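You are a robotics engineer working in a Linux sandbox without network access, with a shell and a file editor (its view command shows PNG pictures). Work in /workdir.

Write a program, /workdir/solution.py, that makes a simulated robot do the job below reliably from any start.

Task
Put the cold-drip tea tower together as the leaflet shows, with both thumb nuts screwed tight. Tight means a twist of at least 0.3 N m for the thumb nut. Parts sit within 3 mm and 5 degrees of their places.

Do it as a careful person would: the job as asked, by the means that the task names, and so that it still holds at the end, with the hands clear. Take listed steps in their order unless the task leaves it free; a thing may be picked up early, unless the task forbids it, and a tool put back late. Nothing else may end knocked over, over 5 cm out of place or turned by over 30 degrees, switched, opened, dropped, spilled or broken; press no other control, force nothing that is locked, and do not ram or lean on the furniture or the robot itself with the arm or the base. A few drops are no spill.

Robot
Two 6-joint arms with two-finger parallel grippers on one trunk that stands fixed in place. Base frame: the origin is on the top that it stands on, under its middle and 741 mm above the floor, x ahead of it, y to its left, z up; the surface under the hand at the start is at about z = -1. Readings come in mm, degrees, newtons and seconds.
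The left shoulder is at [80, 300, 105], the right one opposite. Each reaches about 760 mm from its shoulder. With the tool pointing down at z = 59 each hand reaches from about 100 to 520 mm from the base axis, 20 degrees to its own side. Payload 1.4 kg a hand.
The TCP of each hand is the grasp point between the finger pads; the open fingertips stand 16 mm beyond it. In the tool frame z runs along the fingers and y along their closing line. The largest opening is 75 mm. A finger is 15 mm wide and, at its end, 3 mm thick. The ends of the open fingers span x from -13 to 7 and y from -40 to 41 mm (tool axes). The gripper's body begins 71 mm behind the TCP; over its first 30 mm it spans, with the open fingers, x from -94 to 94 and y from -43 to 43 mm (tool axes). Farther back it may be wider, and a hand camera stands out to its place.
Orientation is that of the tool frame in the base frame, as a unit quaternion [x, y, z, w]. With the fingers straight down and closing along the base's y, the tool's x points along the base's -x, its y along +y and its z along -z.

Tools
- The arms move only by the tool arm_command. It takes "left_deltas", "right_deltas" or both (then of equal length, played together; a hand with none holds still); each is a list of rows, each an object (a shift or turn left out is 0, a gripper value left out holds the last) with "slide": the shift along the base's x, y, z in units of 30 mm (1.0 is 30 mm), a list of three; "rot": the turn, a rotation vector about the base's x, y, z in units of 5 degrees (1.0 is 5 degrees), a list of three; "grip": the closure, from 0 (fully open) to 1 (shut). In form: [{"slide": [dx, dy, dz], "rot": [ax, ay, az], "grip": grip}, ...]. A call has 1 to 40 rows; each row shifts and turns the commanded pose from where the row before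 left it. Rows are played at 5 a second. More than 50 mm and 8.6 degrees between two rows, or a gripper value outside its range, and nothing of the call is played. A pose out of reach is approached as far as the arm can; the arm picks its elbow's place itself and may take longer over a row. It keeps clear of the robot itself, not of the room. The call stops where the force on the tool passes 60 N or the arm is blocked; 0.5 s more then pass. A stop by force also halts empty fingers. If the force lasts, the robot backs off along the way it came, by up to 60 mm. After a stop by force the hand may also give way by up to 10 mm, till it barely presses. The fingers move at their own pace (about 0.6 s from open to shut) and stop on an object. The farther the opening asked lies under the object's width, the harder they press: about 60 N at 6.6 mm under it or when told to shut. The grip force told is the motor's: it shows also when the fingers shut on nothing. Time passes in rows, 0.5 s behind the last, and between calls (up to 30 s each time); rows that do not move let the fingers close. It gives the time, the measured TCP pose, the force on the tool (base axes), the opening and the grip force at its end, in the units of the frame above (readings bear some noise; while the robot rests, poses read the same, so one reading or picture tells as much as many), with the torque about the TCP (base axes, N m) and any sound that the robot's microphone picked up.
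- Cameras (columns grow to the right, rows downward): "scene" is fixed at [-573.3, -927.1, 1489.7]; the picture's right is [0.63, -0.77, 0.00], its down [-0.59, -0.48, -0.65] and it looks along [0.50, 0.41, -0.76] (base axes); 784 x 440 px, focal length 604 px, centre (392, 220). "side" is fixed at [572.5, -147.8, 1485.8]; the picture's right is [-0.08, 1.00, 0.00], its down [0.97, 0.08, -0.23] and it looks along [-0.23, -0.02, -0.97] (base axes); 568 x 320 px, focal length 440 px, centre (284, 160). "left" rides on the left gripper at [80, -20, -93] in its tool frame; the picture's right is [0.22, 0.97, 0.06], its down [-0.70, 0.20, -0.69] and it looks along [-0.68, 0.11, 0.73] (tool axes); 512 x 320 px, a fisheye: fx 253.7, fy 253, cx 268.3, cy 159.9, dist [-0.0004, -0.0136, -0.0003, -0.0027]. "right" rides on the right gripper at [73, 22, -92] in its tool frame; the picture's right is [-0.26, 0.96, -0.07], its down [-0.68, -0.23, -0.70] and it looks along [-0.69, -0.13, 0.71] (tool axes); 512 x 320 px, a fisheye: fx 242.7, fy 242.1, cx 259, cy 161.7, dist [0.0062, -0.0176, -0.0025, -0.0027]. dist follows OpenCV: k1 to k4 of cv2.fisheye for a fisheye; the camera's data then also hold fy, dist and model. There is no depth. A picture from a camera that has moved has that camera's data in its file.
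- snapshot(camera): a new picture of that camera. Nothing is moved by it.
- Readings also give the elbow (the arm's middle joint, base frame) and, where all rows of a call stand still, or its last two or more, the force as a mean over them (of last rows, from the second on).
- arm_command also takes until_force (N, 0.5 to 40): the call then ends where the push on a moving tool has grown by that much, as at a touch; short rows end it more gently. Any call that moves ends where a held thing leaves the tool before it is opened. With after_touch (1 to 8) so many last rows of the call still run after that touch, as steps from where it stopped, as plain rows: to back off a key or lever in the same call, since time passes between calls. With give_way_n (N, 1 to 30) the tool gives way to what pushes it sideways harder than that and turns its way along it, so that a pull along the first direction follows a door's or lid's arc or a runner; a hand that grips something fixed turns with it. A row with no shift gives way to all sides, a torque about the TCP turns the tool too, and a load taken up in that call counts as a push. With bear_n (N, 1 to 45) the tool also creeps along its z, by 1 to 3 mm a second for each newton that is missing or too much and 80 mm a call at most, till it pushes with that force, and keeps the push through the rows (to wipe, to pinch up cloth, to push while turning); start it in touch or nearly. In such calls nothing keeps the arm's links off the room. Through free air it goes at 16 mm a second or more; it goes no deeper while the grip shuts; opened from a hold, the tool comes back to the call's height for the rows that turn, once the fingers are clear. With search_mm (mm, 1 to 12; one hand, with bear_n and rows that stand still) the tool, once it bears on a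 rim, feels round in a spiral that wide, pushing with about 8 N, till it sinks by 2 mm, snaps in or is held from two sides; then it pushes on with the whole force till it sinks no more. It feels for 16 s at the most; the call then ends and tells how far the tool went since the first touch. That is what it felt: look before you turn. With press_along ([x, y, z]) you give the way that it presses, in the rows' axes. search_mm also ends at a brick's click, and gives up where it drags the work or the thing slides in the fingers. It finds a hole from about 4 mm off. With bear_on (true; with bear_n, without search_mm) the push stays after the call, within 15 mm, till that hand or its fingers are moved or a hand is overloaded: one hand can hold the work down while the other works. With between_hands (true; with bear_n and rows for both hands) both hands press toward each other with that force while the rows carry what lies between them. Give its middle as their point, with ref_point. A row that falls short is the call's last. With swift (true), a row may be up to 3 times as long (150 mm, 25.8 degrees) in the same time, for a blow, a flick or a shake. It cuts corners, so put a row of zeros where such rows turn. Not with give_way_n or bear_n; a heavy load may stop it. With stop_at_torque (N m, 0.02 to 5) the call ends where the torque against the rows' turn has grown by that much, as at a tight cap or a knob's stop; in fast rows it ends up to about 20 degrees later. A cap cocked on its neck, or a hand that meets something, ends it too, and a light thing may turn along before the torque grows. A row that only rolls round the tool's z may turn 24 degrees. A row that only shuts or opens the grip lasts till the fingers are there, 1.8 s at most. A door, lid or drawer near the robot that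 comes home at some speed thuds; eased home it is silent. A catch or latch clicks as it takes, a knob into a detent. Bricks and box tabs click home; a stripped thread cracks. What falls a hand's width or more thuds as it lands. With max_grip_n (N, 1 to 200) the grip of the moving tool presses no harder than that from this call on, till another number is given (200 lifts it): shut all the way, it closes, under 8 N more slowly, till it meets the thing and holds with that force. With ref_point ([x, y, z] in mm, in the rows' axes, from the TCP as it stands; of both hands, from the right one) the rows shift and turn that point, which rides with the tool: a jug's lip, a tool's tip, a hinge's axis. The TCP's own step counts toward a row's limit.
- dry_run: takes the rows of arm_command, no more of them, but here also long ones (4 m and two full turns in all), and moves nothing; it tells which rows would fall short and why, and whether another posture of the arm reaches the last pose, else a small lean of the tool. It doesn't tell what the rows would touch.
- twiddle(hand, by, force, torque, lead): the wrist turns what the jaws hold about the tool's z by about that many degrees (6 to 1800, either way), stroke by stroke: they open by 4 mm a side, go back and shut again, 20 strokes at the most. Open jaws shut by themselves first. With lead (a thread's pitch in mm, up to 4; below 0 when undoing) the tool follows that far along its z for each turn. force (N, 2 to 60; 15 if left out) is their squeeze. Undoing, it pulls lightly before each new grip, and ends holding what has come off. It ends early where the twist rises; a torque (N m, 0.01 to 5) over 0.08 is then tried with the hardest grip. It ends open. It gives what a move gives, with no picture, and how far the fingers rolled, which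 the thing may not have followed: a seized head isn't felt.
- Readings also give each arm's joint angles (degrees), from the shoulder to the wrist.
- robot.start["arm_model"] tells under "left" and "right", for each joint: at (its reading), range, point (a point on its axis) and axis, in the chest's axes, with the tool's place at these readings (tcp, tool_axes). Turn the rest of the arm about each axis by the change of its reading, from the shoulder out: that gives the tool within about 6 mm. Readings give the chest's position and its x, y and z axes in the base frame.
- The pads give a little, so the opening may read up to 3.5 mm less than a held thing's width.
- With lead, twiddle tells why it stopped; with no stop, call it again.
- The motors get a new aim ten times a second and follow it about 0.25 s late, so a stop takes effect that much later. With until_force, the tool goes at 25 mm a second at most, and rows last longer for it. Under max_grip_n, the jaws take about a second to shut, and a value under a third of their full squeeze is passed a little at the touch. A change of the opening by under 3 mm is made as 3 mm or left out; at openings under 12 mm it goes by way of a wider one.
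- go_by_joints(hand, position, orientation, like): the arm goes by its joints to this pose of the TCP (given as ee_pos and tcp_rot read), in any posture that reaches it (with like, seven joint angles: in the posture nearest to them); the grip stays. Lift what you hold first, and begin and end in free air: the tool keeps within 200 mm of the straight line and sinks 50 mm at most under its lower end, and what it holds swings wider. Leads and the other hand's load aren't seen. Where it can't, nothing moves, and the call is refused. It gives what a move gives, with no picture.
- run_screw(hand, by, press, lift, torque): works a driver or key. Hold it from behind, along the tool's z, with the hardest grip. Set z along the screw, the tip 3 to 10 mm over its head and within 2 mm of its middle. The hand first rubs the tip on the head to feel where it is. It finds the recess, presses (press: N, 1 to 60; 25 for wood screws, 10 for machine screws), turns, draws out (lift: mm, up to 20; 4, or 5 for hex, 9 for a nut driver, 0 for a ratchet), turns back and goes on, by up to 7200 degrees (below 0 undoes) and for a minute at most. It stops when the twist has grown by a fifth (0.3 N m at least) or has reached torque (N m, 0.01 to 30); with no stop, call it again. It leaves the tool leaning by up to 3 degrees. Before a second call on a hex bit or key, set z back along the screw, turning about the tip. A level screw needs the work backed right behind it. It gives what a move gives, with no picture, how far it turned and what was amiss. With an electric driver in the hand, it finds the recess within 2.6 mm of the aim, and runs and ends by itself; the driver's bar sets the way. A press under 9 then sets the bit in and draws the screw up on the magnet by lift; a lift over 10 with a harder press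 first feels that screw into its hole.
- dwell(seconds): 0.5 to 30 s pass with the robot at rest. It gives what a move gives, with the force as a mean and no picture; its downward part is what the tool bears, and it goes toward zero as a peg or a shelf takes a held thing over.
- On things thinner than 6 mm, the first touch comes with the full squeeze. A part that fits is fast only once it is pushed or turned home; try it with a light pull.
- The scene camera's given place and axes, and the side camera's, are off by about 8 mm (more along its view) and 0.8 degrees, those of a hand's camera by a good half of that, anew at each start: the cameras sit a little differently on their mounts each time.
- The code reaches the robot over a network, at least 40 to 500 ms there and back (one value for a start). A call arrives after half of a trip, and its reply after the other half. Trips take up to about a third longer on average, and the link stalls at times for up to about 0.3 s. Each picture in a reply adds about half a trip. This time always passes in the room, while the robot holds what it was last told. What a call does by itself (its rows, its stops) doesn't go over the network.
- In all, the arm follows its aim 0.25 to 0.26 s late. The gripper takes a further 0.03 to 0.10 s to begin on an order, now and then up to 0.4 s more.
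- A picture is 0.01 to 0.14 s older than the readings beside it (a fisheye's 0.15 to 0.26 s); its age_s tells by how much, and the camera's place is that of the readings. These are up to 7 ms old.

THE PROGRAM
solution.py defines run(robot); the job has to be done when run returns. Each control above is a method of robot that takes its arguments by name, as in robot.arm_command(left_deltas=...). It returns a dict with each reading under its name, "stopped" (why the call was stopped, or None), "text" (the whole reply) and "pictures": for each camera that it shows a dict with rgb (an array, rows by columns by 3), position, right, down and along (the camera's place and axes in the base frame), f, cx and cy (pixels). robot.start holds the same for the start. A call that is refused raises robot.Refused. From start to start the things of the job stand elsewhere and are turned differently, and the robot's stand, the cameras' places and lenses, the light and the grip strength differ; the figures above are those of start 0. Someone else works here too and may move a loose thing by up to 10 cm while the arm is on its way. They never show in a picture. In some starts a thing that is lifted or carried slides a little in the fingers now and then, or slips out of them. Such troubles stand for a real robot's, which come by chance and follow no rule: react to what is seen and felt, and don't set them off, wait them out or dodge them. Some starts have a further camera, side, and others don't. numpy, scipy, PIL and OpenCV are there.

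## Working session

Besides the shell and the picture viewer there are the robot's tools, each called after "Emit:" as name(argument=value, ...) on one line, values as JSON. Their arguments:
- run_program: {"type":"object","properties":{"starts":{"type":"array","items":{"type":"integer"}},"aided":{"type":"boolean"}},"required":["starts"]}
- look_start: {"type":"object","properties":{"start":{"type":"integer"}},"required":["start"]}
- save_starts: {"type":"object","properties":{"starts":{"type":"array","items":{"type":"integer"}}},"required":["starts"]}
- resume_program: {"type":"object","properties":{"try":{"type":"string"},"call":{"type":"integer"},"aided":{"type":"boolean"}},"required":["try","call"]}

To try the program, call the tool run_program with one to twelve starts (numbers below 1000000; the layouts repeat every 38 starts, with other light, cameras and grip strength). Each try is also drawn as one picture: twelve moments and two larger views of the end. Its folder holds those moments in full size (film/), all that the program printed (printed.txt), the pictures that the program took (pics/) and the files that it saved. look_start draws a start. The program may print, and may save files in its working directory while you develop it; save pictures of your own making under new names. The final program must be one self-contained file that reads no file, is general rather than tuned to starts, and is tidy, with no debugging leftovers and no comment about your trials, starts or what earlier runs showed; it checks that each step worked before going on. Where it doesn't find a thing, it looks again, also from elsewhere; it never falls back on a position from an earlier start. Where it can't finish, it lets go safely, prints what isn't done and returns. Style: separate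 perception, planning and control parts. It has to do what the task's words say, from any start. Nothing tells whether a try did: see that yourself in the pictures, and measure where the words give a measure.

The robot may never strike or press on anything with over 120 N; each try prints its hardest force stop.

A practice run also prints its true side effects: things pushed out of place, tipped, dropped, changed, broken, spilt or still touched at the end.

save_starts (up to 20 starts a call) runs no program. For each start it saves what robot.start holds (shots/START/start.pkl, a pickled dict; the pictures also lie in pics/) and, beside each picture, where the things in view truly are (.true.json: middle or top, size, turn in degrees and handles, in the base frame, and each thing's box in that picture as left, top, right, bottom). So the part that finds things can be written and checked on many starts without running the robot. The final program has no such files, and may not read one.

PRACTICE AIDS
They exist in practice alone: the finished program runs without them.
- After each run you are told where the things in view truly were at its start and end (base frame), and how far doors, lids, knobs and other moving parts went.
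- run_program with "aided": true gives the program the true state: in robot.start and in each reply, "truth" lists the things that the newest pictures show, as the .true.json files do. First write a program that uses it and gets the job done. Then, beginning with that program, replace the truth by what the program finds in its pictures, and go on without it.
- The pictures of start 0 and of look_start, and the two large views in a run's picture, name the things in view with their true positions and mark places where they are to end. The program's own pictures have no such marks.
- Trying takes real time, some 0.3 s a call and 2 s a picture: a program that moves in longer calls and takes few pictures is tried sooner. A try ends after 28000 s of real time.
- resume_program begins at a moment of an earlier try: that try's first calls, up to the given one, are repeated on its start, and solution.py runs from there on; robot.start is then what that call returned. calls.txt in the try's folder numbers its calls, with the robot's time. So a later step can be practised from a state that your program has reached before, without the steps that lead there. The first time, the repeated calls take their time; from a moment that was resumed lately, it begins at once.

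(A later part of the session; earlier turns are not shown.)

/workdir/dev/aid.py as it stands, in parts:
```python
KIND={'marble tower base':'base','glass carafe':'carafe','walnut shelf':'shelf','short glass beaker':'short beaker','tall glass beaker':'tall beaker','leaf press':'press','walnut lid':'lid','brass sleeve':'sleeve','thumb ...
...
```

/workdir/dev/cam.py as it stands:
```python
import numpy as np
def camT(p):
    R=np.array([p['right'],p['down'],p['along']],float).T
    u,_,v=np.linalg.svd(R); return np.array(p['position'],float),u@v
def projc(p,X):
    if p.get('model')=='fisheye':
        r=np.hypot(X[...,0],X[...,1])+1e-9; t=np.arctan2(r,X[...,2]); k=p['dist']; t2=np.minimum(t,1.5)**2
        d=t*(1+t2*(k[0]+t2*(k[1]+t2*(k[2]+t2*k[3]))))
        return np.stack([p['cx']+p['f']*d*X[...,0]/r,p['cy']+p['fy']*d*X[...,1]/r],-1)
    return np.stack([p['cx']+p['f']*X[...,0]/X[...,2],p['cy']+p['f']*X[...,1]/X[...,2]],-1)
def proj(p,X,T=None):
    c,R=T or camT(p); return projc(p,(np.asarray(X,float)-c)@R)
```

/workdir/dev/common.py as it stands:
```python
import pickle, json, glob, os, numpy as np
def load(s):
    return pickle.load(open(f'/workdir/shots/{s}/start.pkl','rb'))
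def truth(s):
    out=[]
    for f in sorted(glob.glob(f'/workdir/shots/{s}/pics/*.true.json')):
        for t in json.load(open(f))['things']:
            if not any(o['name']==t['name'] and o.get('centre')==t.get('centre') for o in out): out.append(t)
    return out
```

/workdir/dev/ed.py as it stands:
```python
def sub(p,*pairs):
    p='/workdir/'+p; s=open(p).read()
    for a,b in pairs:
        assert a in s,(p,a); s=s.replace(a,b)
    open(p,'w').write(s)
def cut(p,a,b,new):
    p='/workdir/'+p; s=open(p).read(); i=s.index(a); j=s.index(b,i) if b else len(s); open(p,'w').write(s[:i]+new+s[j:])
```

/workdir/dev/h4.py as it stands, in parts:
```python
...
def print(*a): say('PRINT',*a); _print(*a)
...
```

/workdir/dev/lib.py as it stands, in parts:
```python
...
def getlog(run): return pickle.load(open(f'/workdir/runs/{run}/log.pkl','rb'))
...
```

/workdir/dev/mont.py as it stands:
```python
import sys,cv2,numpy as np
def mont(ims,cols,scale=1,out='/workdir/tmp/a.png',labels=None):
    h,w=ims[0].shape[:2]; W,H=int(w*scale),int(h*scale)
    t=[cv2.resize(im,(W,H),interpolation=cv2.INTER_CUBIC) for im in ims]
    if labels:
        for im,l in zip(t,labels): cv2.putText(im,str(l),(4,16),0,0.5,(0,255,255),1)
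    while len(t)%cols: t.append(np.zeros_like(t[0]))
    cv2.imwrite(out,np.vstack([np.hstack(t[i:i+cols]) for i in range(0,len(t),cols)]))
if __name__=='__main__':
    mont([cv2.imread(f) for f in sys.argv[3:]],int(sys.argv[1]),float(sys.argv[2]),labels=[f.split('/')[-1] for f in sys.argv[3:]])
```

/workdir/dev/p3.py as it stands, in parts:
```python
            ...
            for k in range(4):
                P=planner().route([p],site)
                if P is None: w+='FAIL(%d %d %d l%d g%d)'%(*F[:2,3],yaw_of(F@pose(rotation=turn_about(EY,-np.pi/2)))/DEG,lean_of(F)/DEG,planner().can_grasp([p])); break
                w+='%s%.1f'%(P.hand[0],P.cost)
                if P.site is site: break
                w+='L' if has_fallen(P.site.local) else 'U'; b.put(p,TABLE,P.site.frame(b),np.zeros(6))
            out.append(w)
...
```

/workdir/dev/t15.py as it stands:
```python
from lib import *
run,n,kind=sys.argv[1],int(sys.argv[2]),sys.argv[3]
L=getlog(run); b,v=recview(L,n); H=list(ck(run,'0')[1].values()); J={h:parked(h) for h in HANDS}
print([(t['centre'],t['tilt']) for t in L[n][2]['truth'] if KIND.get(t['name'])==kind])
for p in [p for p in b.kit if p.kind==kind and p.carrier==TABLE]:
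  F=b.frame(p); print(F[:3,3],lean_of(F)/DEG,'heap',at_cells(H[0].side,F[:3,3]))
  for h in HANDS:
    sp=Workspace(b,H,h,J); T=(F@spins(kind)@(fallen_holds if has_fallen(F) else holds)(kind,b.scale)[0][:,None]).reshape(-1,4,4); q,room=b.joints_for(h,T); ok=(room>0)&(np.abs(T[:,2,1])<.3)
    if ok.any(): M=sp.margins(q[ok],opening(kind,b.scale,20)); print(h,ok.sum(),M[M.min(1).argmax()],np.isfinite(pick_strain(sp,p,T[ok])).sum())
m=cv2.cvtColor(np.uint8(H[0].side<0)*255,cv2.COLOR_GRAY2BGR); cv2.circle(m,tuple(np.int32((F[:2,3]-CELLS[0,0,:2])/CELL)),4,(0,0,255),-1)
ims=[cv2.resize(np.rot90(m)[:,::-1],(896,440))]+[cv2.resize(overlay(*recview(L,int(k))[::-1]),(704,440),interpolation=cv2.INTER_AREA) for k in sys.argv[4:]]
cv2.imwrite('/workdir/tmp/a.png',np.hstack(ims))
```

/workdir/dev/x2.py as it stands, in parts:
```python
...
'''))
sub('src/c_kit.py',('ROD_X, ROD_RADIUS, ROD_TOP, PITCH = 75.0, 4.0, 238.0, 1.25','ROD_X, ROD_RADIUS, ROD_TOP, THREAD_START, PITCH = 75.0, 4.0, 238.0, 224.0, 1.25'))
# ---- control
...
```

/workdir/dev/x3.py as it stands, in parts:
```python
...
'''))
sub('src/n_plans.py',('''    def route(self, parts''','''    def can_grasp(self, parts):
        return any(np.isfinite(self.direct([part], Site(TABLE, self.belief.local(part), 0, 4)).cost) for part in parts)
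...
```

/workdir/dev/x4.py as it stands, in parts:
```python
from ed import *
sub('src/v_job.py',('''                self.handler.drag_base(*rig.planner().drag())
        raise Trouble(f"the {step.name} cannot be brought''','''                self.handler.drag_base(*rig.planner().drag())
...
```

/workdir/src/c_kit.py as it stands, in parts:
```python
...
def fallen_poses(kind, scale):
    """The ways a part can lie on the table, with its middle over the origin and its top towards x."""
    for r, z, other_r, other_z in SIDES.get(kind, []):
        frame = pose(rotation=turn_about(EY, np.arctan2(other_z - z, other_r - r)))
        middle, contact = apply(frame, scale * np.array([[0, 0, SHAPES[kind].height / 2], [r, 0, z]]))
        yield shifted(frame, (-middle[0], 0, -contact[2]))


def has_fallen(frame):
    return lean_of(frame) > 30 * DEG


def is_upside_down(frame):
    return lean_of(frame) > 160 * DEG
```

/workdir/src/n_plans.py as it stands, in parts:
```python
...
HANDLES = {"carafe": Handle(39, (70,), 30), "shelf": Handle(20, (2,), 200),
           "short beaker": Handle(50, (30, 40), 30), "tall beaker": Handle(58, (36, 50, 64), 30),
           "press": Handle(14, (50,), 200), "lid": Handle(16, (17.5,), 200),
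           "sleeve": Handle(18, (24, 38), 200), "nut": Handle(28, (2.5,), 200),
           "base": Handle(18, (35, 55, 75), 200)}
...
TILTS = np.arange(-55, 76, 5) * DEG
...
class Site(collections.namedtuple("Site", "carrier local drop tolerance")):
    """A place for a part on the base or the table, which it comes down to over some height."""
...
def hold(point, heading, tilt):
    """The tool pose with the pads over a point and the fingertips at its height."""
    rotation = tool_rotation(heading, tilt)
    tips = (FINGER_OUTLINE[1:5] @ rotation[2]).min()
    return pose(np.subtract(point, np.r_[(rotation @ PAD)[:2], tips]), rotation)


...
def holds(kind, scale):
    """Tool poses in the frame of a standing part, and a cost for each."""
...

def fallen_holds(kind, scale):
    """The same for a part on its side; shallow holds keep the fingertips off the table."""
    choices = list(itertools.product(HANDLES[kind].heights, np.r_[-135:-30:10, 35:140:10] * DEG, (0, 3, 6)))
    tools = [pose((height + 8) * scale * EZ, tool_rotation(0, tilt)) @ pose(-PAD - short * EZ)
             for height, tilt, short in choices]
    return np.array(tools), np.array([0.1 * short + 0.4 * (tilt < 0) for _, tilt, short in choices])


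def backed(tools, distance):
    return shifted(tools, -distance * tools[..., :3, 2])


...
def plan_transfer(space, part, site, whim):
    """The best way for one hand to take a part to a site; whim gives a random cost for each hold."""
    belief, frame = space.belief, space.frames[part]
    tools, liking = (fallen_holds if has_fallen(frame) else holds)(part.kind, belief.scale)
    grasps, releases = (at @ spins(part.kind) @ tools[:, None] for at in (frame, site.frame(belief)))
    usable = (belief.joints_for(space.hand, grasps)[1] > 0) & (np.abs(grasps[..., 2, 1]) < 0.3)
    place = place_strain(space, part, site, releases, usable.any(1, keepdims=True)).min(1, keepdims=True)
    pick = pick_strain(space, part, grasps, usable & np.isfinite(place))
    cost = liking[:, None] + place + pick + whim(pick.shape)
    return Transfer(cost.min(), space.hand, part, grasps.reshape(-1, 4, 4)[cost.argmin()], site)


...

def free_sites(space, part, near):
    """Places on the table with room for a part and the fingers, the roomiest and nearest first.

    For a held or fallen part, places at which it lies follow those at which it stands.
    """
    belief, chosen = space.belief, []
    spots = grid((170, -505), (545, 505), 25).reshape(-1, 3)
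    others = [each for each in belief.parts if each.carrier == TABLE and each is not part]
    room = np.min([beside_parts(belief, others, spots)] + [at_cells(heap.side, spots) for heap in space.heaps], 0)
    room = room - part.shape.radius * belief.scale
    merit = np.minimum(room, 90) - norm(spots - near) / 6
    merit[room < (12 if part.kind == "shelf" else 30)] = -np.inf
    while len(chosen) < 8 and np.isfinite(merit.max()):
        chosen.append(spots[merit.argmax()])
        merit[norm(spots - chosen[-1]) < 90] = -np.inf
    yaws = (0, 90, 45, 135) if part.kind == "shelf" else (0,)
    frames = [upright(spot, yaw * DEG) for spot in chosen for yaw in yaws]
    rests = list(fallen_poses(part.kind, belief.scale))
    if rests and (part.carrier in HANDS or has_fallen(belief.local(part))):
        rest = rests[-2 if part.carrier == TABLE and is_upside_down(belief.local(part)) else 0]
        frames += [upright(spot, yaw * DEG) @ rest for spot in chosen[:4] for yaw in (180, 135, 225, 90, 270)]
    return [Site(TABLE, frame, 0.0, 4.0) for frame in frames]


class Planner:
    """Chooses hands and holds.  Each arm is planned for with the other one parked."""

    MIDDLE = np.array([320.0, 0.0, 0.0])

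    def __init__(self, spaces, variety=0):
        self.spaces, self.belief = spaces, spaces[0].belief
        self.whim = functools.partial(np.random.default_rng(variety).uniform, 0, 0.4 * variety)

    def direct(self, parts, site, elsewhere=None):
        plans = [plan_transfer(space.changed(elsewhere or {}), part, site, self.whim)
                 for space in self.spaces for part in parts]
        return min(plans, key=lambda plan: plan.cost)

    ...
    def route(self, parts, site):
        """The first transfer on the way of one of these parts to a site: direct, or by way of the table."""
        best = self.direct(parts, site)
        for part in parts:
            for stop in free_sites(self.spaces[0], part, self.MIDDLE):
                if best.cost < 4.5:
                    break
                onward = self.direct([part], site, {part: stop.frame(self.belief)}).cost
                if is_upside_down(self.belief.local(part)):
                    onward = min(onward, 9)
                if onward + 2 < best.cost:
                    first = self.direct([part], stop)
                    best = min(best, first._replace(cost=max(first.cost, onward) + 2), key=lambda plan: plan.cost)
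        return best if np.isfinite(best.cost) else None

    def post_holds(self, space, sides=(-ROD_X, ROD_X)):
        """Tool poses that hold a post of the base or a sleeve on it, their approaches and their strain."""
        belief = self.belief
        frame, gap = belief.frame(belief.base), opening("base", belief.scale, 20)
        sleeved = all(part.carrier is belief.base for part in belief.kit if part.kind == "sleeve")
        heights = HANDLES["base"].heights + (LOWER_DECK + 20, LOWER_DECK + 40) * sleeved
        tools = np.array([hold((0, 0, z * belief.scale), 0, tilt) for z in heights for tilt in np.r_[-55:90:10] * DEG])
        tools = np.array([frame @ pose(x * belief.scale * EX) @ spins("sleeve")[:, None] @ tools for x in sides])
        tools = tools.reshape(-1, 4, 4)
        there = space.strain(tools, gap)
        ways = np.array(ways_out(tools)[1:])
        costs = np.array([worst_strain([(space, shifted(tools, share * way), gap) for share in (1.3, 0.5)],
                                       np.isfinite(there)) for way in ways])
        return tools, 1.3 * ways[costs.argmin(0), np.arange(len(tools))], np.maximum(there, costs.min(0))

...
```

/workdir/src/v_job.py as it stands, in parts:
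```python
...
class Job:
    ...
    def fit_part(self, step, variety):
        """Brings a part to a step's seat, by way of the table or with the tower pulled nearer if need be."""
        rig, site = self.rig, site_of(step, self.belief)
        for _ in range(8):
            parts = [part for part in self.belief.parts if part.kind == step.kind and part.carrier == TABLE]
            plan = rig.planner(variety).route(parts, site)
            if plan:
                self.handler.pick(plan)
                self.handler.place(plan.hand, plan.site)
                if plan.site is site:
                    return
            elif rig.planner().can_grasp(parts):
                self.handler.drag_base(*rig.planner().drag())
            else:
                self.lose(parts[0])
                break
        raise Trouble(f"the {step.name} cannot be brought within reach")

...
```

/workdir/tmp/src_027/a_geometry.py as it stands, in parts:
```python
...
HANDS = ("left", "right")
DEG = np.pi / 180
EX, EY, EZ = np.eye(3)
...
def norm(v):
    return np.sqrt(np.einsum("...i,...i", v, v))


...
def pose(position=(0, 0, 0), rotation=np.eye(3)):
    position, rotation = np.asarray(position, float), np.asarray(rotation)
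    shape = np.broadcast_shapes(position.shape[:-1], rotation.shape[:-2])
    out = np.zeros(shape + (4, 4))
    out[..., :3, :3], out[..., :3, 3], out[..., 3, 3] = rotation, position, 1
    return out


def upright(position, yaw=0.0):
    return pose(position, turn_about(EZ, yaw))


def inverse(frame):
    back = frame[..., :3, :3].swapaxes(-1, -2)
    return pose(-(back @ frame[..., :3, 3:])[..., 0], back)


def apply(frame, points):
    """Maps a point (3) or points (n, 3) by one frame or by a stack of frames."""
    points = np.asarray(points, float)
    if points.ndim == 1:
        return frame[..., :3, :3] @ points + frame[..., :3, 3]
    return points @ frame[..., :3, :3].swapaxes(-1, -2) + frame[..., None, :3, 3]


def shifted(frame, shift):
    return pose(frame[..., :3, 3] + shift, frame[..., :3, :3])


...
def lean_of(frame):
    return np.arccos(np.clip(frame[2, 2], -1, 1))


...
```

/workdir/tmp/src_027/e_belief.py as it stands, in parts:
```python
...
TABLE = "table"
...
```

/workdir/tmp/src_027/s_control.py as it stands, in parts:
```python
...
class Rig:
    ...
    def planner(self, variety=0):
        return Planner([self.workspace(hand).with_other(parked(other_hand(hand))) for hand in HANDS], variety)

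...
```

View /workdir/tmp/a.png

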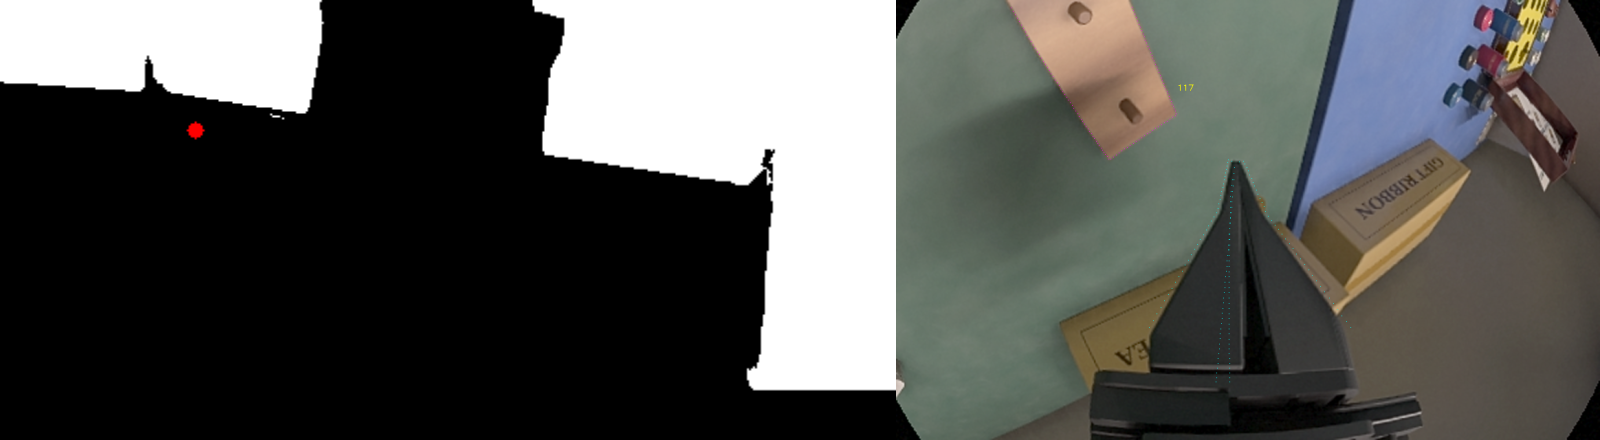

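```bash
cd /workdir/dev && python - <<'E'
from ed import *
cut('src/n_plans.py','def fallen_holds','def backed','''def fallen_holds(kind, scale, local):
    """The same for a part that lies in some pose on the table; a nut can be taken any way round."""
    points = apply(local, np.outer(np.add(HANDLES[kind].heights, 8) * scale, EZ))
    headings = np.arctan2(local[1, 2], local[0, 2]) + np.arange(0, 360, 45 if kind == "nut" else 180) * DEG
    tools = inverse(local) @ [hold((x, y, max(z - 8, 2.5)), heading, tilt)
                              for x, y, z in points for heading in headings for tilt in TILTS[2:-2:2]]
    return tools, 0.4 * (tools[:, 2, 0] > 0) + 3 * np.abs(tools[:, 2, 1])


''')
sub('src/n_plans.py',('''    tools, liking = (fallen_holds if has_fallen(frame) else holds)(part.kind, belief.scale)
''','''    tools, liking = (fallen_holds(part.kind, belief.scale, shifted(frame, -belief.level * EZ))
                     if has_fallen(frame) else holds(part.kind, belief.scale))
'''),
('''                if is_upside_down(self.belief.local(part)):
                    onward = min(onward, 9)
''',''),
('''    def post_holds(''','''    def fetch(self, parts):
        """A transfer that brings a fallen part to the middle of the table, as nearly upright as it can."""
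        for part in [part for part in parts if has_fallen(self.belief.local(part))]:
            local, spots = self.belief.local(part), free_spots(self.spaces[0], part, self.MIDDLE)[:3]
            rests = [pose(), *fallen_poses(part.kind, self.belief.scale), shifted(local, local[:3, 3] * [-1, -1, 0])]
            for rest in sorted(rests, key=lean_of):
                for stop in table_sites(part.kind, spots, rest):
                    plan = self.direct([part], stop)
                    if np.isfinite(plan.cost):
                        return plan
        return None

    def post_holds('''))
cut('src/n_plans.py','def free_sites','    belief, chosen','''def free_spots(space, part, near):
    """Points on the table with room for a part and the fingers, the roomiest and nearest first."""
''')
cut('src/n_plans.py','    yaws = (0, 90, 45, 135) if','class Planner','''    return chosen


def table_sites(kind, spots, rest):
    yaws = (180, 135, 225, 90, 270, 0) if has_fallen(rest) else (0, 90, 45, 135) if kind == "shelf" else (0,)
    return [Site(TABLE, upright(spot, yaw * DEG) @ rest, 0.0, 4.0) for spot in spots for yaw in yaws]


def free_sites(space, part, near):
    """Places at which a part can stand, followed by some at which a held or fallen part can lie."""
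    spots, rests = free_spots(space, part, near), list(fallen_poses(part.kind, space.belief.scale))
    sites = table_sites(part.kind, spots, pose())
    if rests and (part.carrier in HANDS or has_fallen(space.belief.local(part))):
        sites += table_sites(part.kind, spots[:4], rests[0])
    return sites


''')
cut('src/c_kit.py','\n\ndef is_upside_down',None,'')
sub('src/v_job.py',('''        for _ in range(8):
            parts =''','''        for leg in range(10):
            parts ='''),('''            plan = rig.planner(variety).route(parts, site)
''','''            plan = rig.planner(variety).route(parts, site) or (leg % 3 < 2 and rig.planner(variety).fetch(parts))
'''))
sub('dev/p3.py',("P=planner().route([p],site)\n","P=planner().route([p],site)\n                if P is None: P=planner().fetch([p]); w+='F'\n"),("w+='L' if has_fallen(P.site.local) else 'U'","w+='(%d)'%(lean_of(P.site.local)/DEG)"))
sub('dev/t15.py',("(fallen_holds if has_fallen(F) else holds)(kind,b.scale)","(fallen_holds(kind,b.scale,b.local(p)) if has_fallen(F) else holds(kind,b.scale))"))
E
tail -4 ../src/c_kit.py; python t15.py 028_start57 582 nut 572; (K=nut timeout 500 python p3.py 0 1 2 3 4 5 6 7 > ../tmp/p3.txt &) ; timeout 500 python p3.py 8 9 10 11 12 13; cat ../tmp/p3.txt
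```

```text
def has_fallen(frame):
    return lean_of(frame) > 30 * DEG
[([543.0, 505.0, 10.0], 161), ([347.0, -1.0, 249.0], 0)]
[542.28 508.31  20.98] 161.71818675589563 heap 65.75761
left 951 [ 5.37  8.04  5.69 75.23 53.87  6.73] 116
8 caraf89:r4.2(0)r1.6 short90:r3.6(90)r1.6 press102:r7.5(102)l4.3 sleev89:l1.5 sleev89:l1.8 nut131:l6.4(89)l1.4 nut89:l4.5(89)r1.7 tall 50:r1.5 106s
9 caraf89:r3.9(89)r1.9 short58:l1.0 press102:l4.6(0)l1.0 sleev89:l2.0 sleev89:l4.2(0)r1.5 nut45:l1.2 nut45:l4.3(0)r1.6 tall 50:l1.1 25s
10 caraf89:r2.1 short90:r2.1 press102:r7.2(102)r4.5(0)r0.9 sleev89:l1.5 sleev89:l1.4 nut89:l1.0 nut131:r3.9(89)r1.3 tall 90:r1.2 34s
11 caraf89:l1.6 short58:r1.0 press102:r5.9(102)r3.9 sleev89:l1.9 sleev89:l1.9 nut179:Fr2.0(131)l2.3 nut179:Fl2.2(131)l2.1 tall 90:l2.3 134s
12 caraf89:l4.5(0)l1.4 short58:r1.6 press102:l6.1(102)r4.1 sleev89:l1.6 sleev89:l1.8 nut179:FFAIL(529 478 118 l179 g0) nut45:l1.1 tall 50:l1.0 127s
0 nut179:Fl1.8(131)l3.5 nut179:Fl1.8(131)l3.7 115s
1 nut89:l1.3 nut45:r1.5 2s
2 nut45:l4.2 nut179:Fl4.1(131)l4.2(89)r2.1 67s
3 nut179:Fl2.8(131)r4.1(89)r1.3 nut45:l2.6 65s
4 nut179:Fr5.0(131)l3.8(89)l1.7 nut179:Fl1.7(131)r3.1 130s
5 nut89:l1.6 nut131:l4.5(89)l2.5 10s
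6 nut45:l1.1 nut45:l2.7 1s
7 nut45:r4.1 nut89:FFAIL(549 -171 -12 l89 g0) 97s
```

```bash
cd /workdir/dev && awk '/STEP short/{f=1} /STEP first sl/{f=0} f' ../runs/028_start63/notes.txt | grep -v CHECK | sed 's/  */ /g' | cut -c1-130 | grep "PRINT\|pick\|STEP\|!!\|lean"; python - <<'E'
from lib import *
for run in ('028_start63','028_start57'):
  L=getlog(run); last={}; print(run)
  for n,(nm,k,o) in enumerate(L):
    for t in o.get('truth',[]):
        if t['name'] in KIND and t['centre'][2]<60:
            S=last.setdefault(t['name'],[])
            if all(norm(np.subtract(t['centre'],s))>15 for s in S):
                S.append(t['centre'])
                if n>45: print(n,t['name'],t['centre'],t['tilt'])
E
```

```text
STEP short beaker t417 cpu430
pick right tilt 50 cost 1.2 
 look 128 r t430 gap71.4 [-4.9 -1.7 -2.3] | short beaker 133%/203 [-429.7 -6.4 -0.4] lean 0.1 err[ 1.0 -1.0 -0.8]
 look 131 r t434 gap71.4 [2.3 0.7 1.9] | short beaker 84%/458 [-429.6 -5.6 -0.3] lean 0.1 err[ 0.1 -0.8 -0.6]
 look 133 r t438 gap71.4 [2.6 1.4 1.4] | short beaker 78%/489 [-429.2 -5.8 -0.3] lean 0.1 err[ 0.3 -0.4 -0.6]
 !! 136 arm_command ['stopped in row 7 (right hand): the held thing left the tool; the commanded pose is now the measured one']
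PRINT short beaker: the short beaker has slipped
 look 141 r t458 gap65.3 [ 2.8 2.4 -1.5] | short beaker 3%/337 [-277.6 -67.4 -0.2] lean 0.1 err[ 47.8 159.1 -0.6]
 look 143 r t467 gap65.3 [ 2.5 0.8 -0.5] | short beaker 4%/509 [-277.6 -67.4 -0.2] lean 0.0 err[ 47.8 159.1 -0.6]
 look 145 r t471 gap65.3 [-6.0 1.8 -2.6] | short beaker 3%/527 [-277.8 -67.4 -0.3] lean 0.0 err[ 47.7 159.1 -0.6] | base 112% err[
 look 147 r t480 gap65.3 [ 1.1 -1.1 0.0] | short beaker 1%/542 [-277.8 -67.4 -0.3] lean 0.0 err[ 47.7 159.1 -0.6]
PRINT short beaker: the short beaker is not where it was
pick right tilt 45 cost 1.2 
 look 156 r t515 gap71.3 [ 1.5 -2.7 0.6] | short beaker 136%/207 [-428.1 -10.1 -0.3] lean 0.1 err[ 1.0 -0.0 -0.6]
 look 158 r t520 gap71.3 [-0.9 3.9 0.2] | nut 27%/81 [-432.5 -21.7 8.6] lean 40.3 err[-175.5 -426.1 5.7]
 look 160 r t527 gap71.3 [ 2.7 -2.7 0.6] | nut 32%/165 [-432.5 -21.7 8.6] lean 40.3 err[-175.5 -426.1 5.7]
 look 162 r t533 gap71.3 [ 3.5 -2.1 1.4] | nut 7%/137 [-432.5 -21.7 8.6] lean 40.3 err[-175.5 -426.1 5.7]
PRINT short beaker: the nut is not where it was
pick right tilt 40 cost 1.2 
 look 177 r t604 gap71.3 [-1.2 -0.4 -0.7] | short beaker 132%/267 [-428.3 -10.4 -0.3] lean 0.1 err[ 1.3 -0.2 -0.6]
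 look 180 r t609 gap71.3 [-1.5 -1.0 2.6] | short beaker 102%/576 [-427.5 -11.0 -0.4] lean 0.1 err[ 2.0 0.6 -0.6]
 look 182 r t612 gap71.3 [-0.9 0.3 1.9] | short beaker 90%/622 [-428.0 -10.9 -0.4] lean 0.1 err[ 1.8 0.1 -0.6]
 look 185 r t619 gap49.9 [-1.2 2.4 -5.1] | short beaker 116%/576 [-426.1 -9.6 81.4] lean 0.4 err[ 0.4 -0.2 -0.5]
 look 187 r t629 gap49.9 [0.9 0.1 0.4] | short beaker 99%/577 [ 0.0 4.5 162.1] lean 5.2 err[ 1.1 -0.2 0.0] tilt4 | base 79% err[-0
 look 191 r t635 gap49.9 [-0.2 -2.1 -2.7] | short beaker 106%/204 [ 0.4 4.9 89.3] lean 0.9 err[ -4.9 -0.4 -46.7] tilt1 | base 79% 
 look 194 r t642 gap49.9 [-1.0 -2.7 -5.9] | short beaker 51%/404 [ 1.0 0.3 134.6] lean 0.2 err[ -5.6 -1.3 -46.1] | base 87% err[-0
 look 196 r t644 gap49.9 [1.2 3.2 2.7] | short beaker 54%/392 [ -0.0 0.1 133.9] lean 0.2 err[ -5.3 -1.3 -45.9] | base 83% err[-0.3
 look 198 r t649 gap49.9 [1.4 1.4 0.9] | short beaker 57%/384 [ -1.5 1.2 124.4] lean 0.1 err[ -6.4 -0.6 -45.7] | base 85% err[-0.3
 look 200 r t652 gap49.9 [1.0 2.4 1.7] | short beaker 89%/220 [ 0.2 -0.8 112.7] lean 0.4 err[ -4.5 -1.2 -46.7] | base 73% err[-0.1
 look 203 r t658 gap64.9 [-1.6 -3.8 -5.1] | short beaker 115%/77 [ -0.3 0.2 113.5] lean 0.1 err[ 1.6 -0.7 -0.9] | base 91% err[-0.
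STEP leaf press t658 cpu501
pick right tilt 30 cost 1.1 
 look 206 r t666 gap34.9 [-0.3 1.5 2.6] | press 69%/134 [-217.4 55.3 -0.1] lean 0.1 err[ 0.3 -0.6 -0.5] | base 98% err[-0.1 -0.3 -
 look 209 r t671 gap34.9 [-1.1 1.9 2.2] | press 2%/416 [-217.4 55.3 -0.1] lean 0.1 err[62.3 8.4 -0.5] | base 85% err[-0.1 -0.2 -0.
PRINT leaf press: the press is not where it was
pick left tilt 60 cost 1.4 
 look 219 l t707 gap34.4 [-3.5 7.3 -3.6] | press 121%/96 [-221.0 116.3 -0.1] lean 0.1 err[ 0.0 -0.4 -0.6]
 look 222 l t711 gap34.4 [-1.4 6.0 -0.3] | press 112%/442 [-221.4 116.6 -0.1] lean 0.1 err[-0.2 -0.7 -0.6]
 look 224 l t714 gap34.4 [-1.7 6.7 0.5] | press 105%/460 [-221.0 116.8 -0.2] lean 0.1 err[-0.5 -0.4 -0.8]
 look 231 l t724 gap13.0 [-2.3 4.5 -2.6] | press 94%/391 [-221.3 117.5 81.5] lean 1.1 err[ 1.0 -1.1 -0.8]
 look 233 l t732 gap13.0 [-1.2 4.9 -4.7] | press 94%/393 [ -0.2 -1.3 214.4] lean 0.5 err[ 0.3 -0.6 -0.2] tilt1 | base 108% err[-0.
 look 239 l t740 gap13.0 [0.8 0.1 0.8] | press 89%/391 [ -0.8 -0.2 186.1] lean 0.3 err[ 0.1 -1.0 -0.3] tilt1 | base 96% err[-0.2 -
 look 241 l t742 gap13.0 [ 1.0 -3.2 2.5] | press 91%/391 [ 0.1 0.3 184.6] lean 0.5 err[-0.3 -0.3 0.2] tilt1 | base 94% err[-0.2 -0
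 look 243 l t746 gap13.0 [ 0.6 -4.1 2.6] | press 89%/391 [ 0.2 -0.0 175.0] lean 0.5 err[ 0.8 -1.0 0.3] tilt1 | base 97% err[ 0.1 -
 look 245 l t750 gap13.0 [ 0.3 -4.7 2.6] | press 80%/390 [ 0.9 0.4 136.9] lean 0.6 err[ 1.4 -0.2 -0.8] tilt1 | base 102% err[ 0.7 
 look 247 l t753 gap13.0 [-0.1 -3.6 0.8] | press 79%/390 [ 0.3 0.5 137.0] lean 0.6 err[ 1.4 -0.6 -0.7] | base 100% err[ 0.7 0.1 -0
 look 249 l t756 gap13.0 [ 0.5 -4.1 4.0] | press 82%/390 [ -1.4 -1.4 134.2] lean 0.8 err[ 0.4 -1.1 -0.6] tilt1 | base 100% err[-0.
 look 252 l t762 gap28.0 [-1.5 4.8 -3.2] | press 102%/147 [ -0.5 -0.4 134.0] lean 0.7 err[-0.3 -0.0 -0.8] | base 97% err[-0.0 -0.4
028_start63
207 leaf press [176.0, -287.0, 32.0] 0
028_start57
118 walnut shelf [357.0, 152.0, 4.0] 0
200 leaf press [264.0, -531.0, 12.0] 103
219 leaf press [221.0, -207.0, 48.0] 102
221 leaf press [219.0, -207.0, 17.0] 102
336 walnut shelf [393.0, 218.0, 40.0] 0
338 walnut shelf [394.0, 218.0, 8.0] 0
570 thumb nut [551.0, 504.0, 10.0] 161
```

```bash
cd /workdir; wc -l src/*.py; ls runs | tail -15; cat dev/mk.sh; nproc
```

```text
   127 src/a_geometry.py
   189 src/b_robot.py
   272 src/c_kit.py
   121 src/d_pictures.py
   121 src/e_belief.py
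   283 src/f_tracking.py
   169 src/g_finding.py
    38 src/h_terrain.py
   191 src/m_paths.py
   307 src/n_plans.py
    62 src/o_viewpoints.py
   184 src/s_control.py
   166 src/t_scout.py
   365 src/u_handling.py
   149 src/v_job.py
  2744 total
027_start5
027_start7
027_start9
028_start52
028_start53
028_start54
028_start55
028_start56
028_start57
028_start58
028_start59
028_start60
028_start61
028_start62
028_start63
#!/bin/bash
cd /workdir; cat src/*.py dev/aid.py dev/h4.py dev/$1.py > solution.py; python -m py_compile solution.py
2
```

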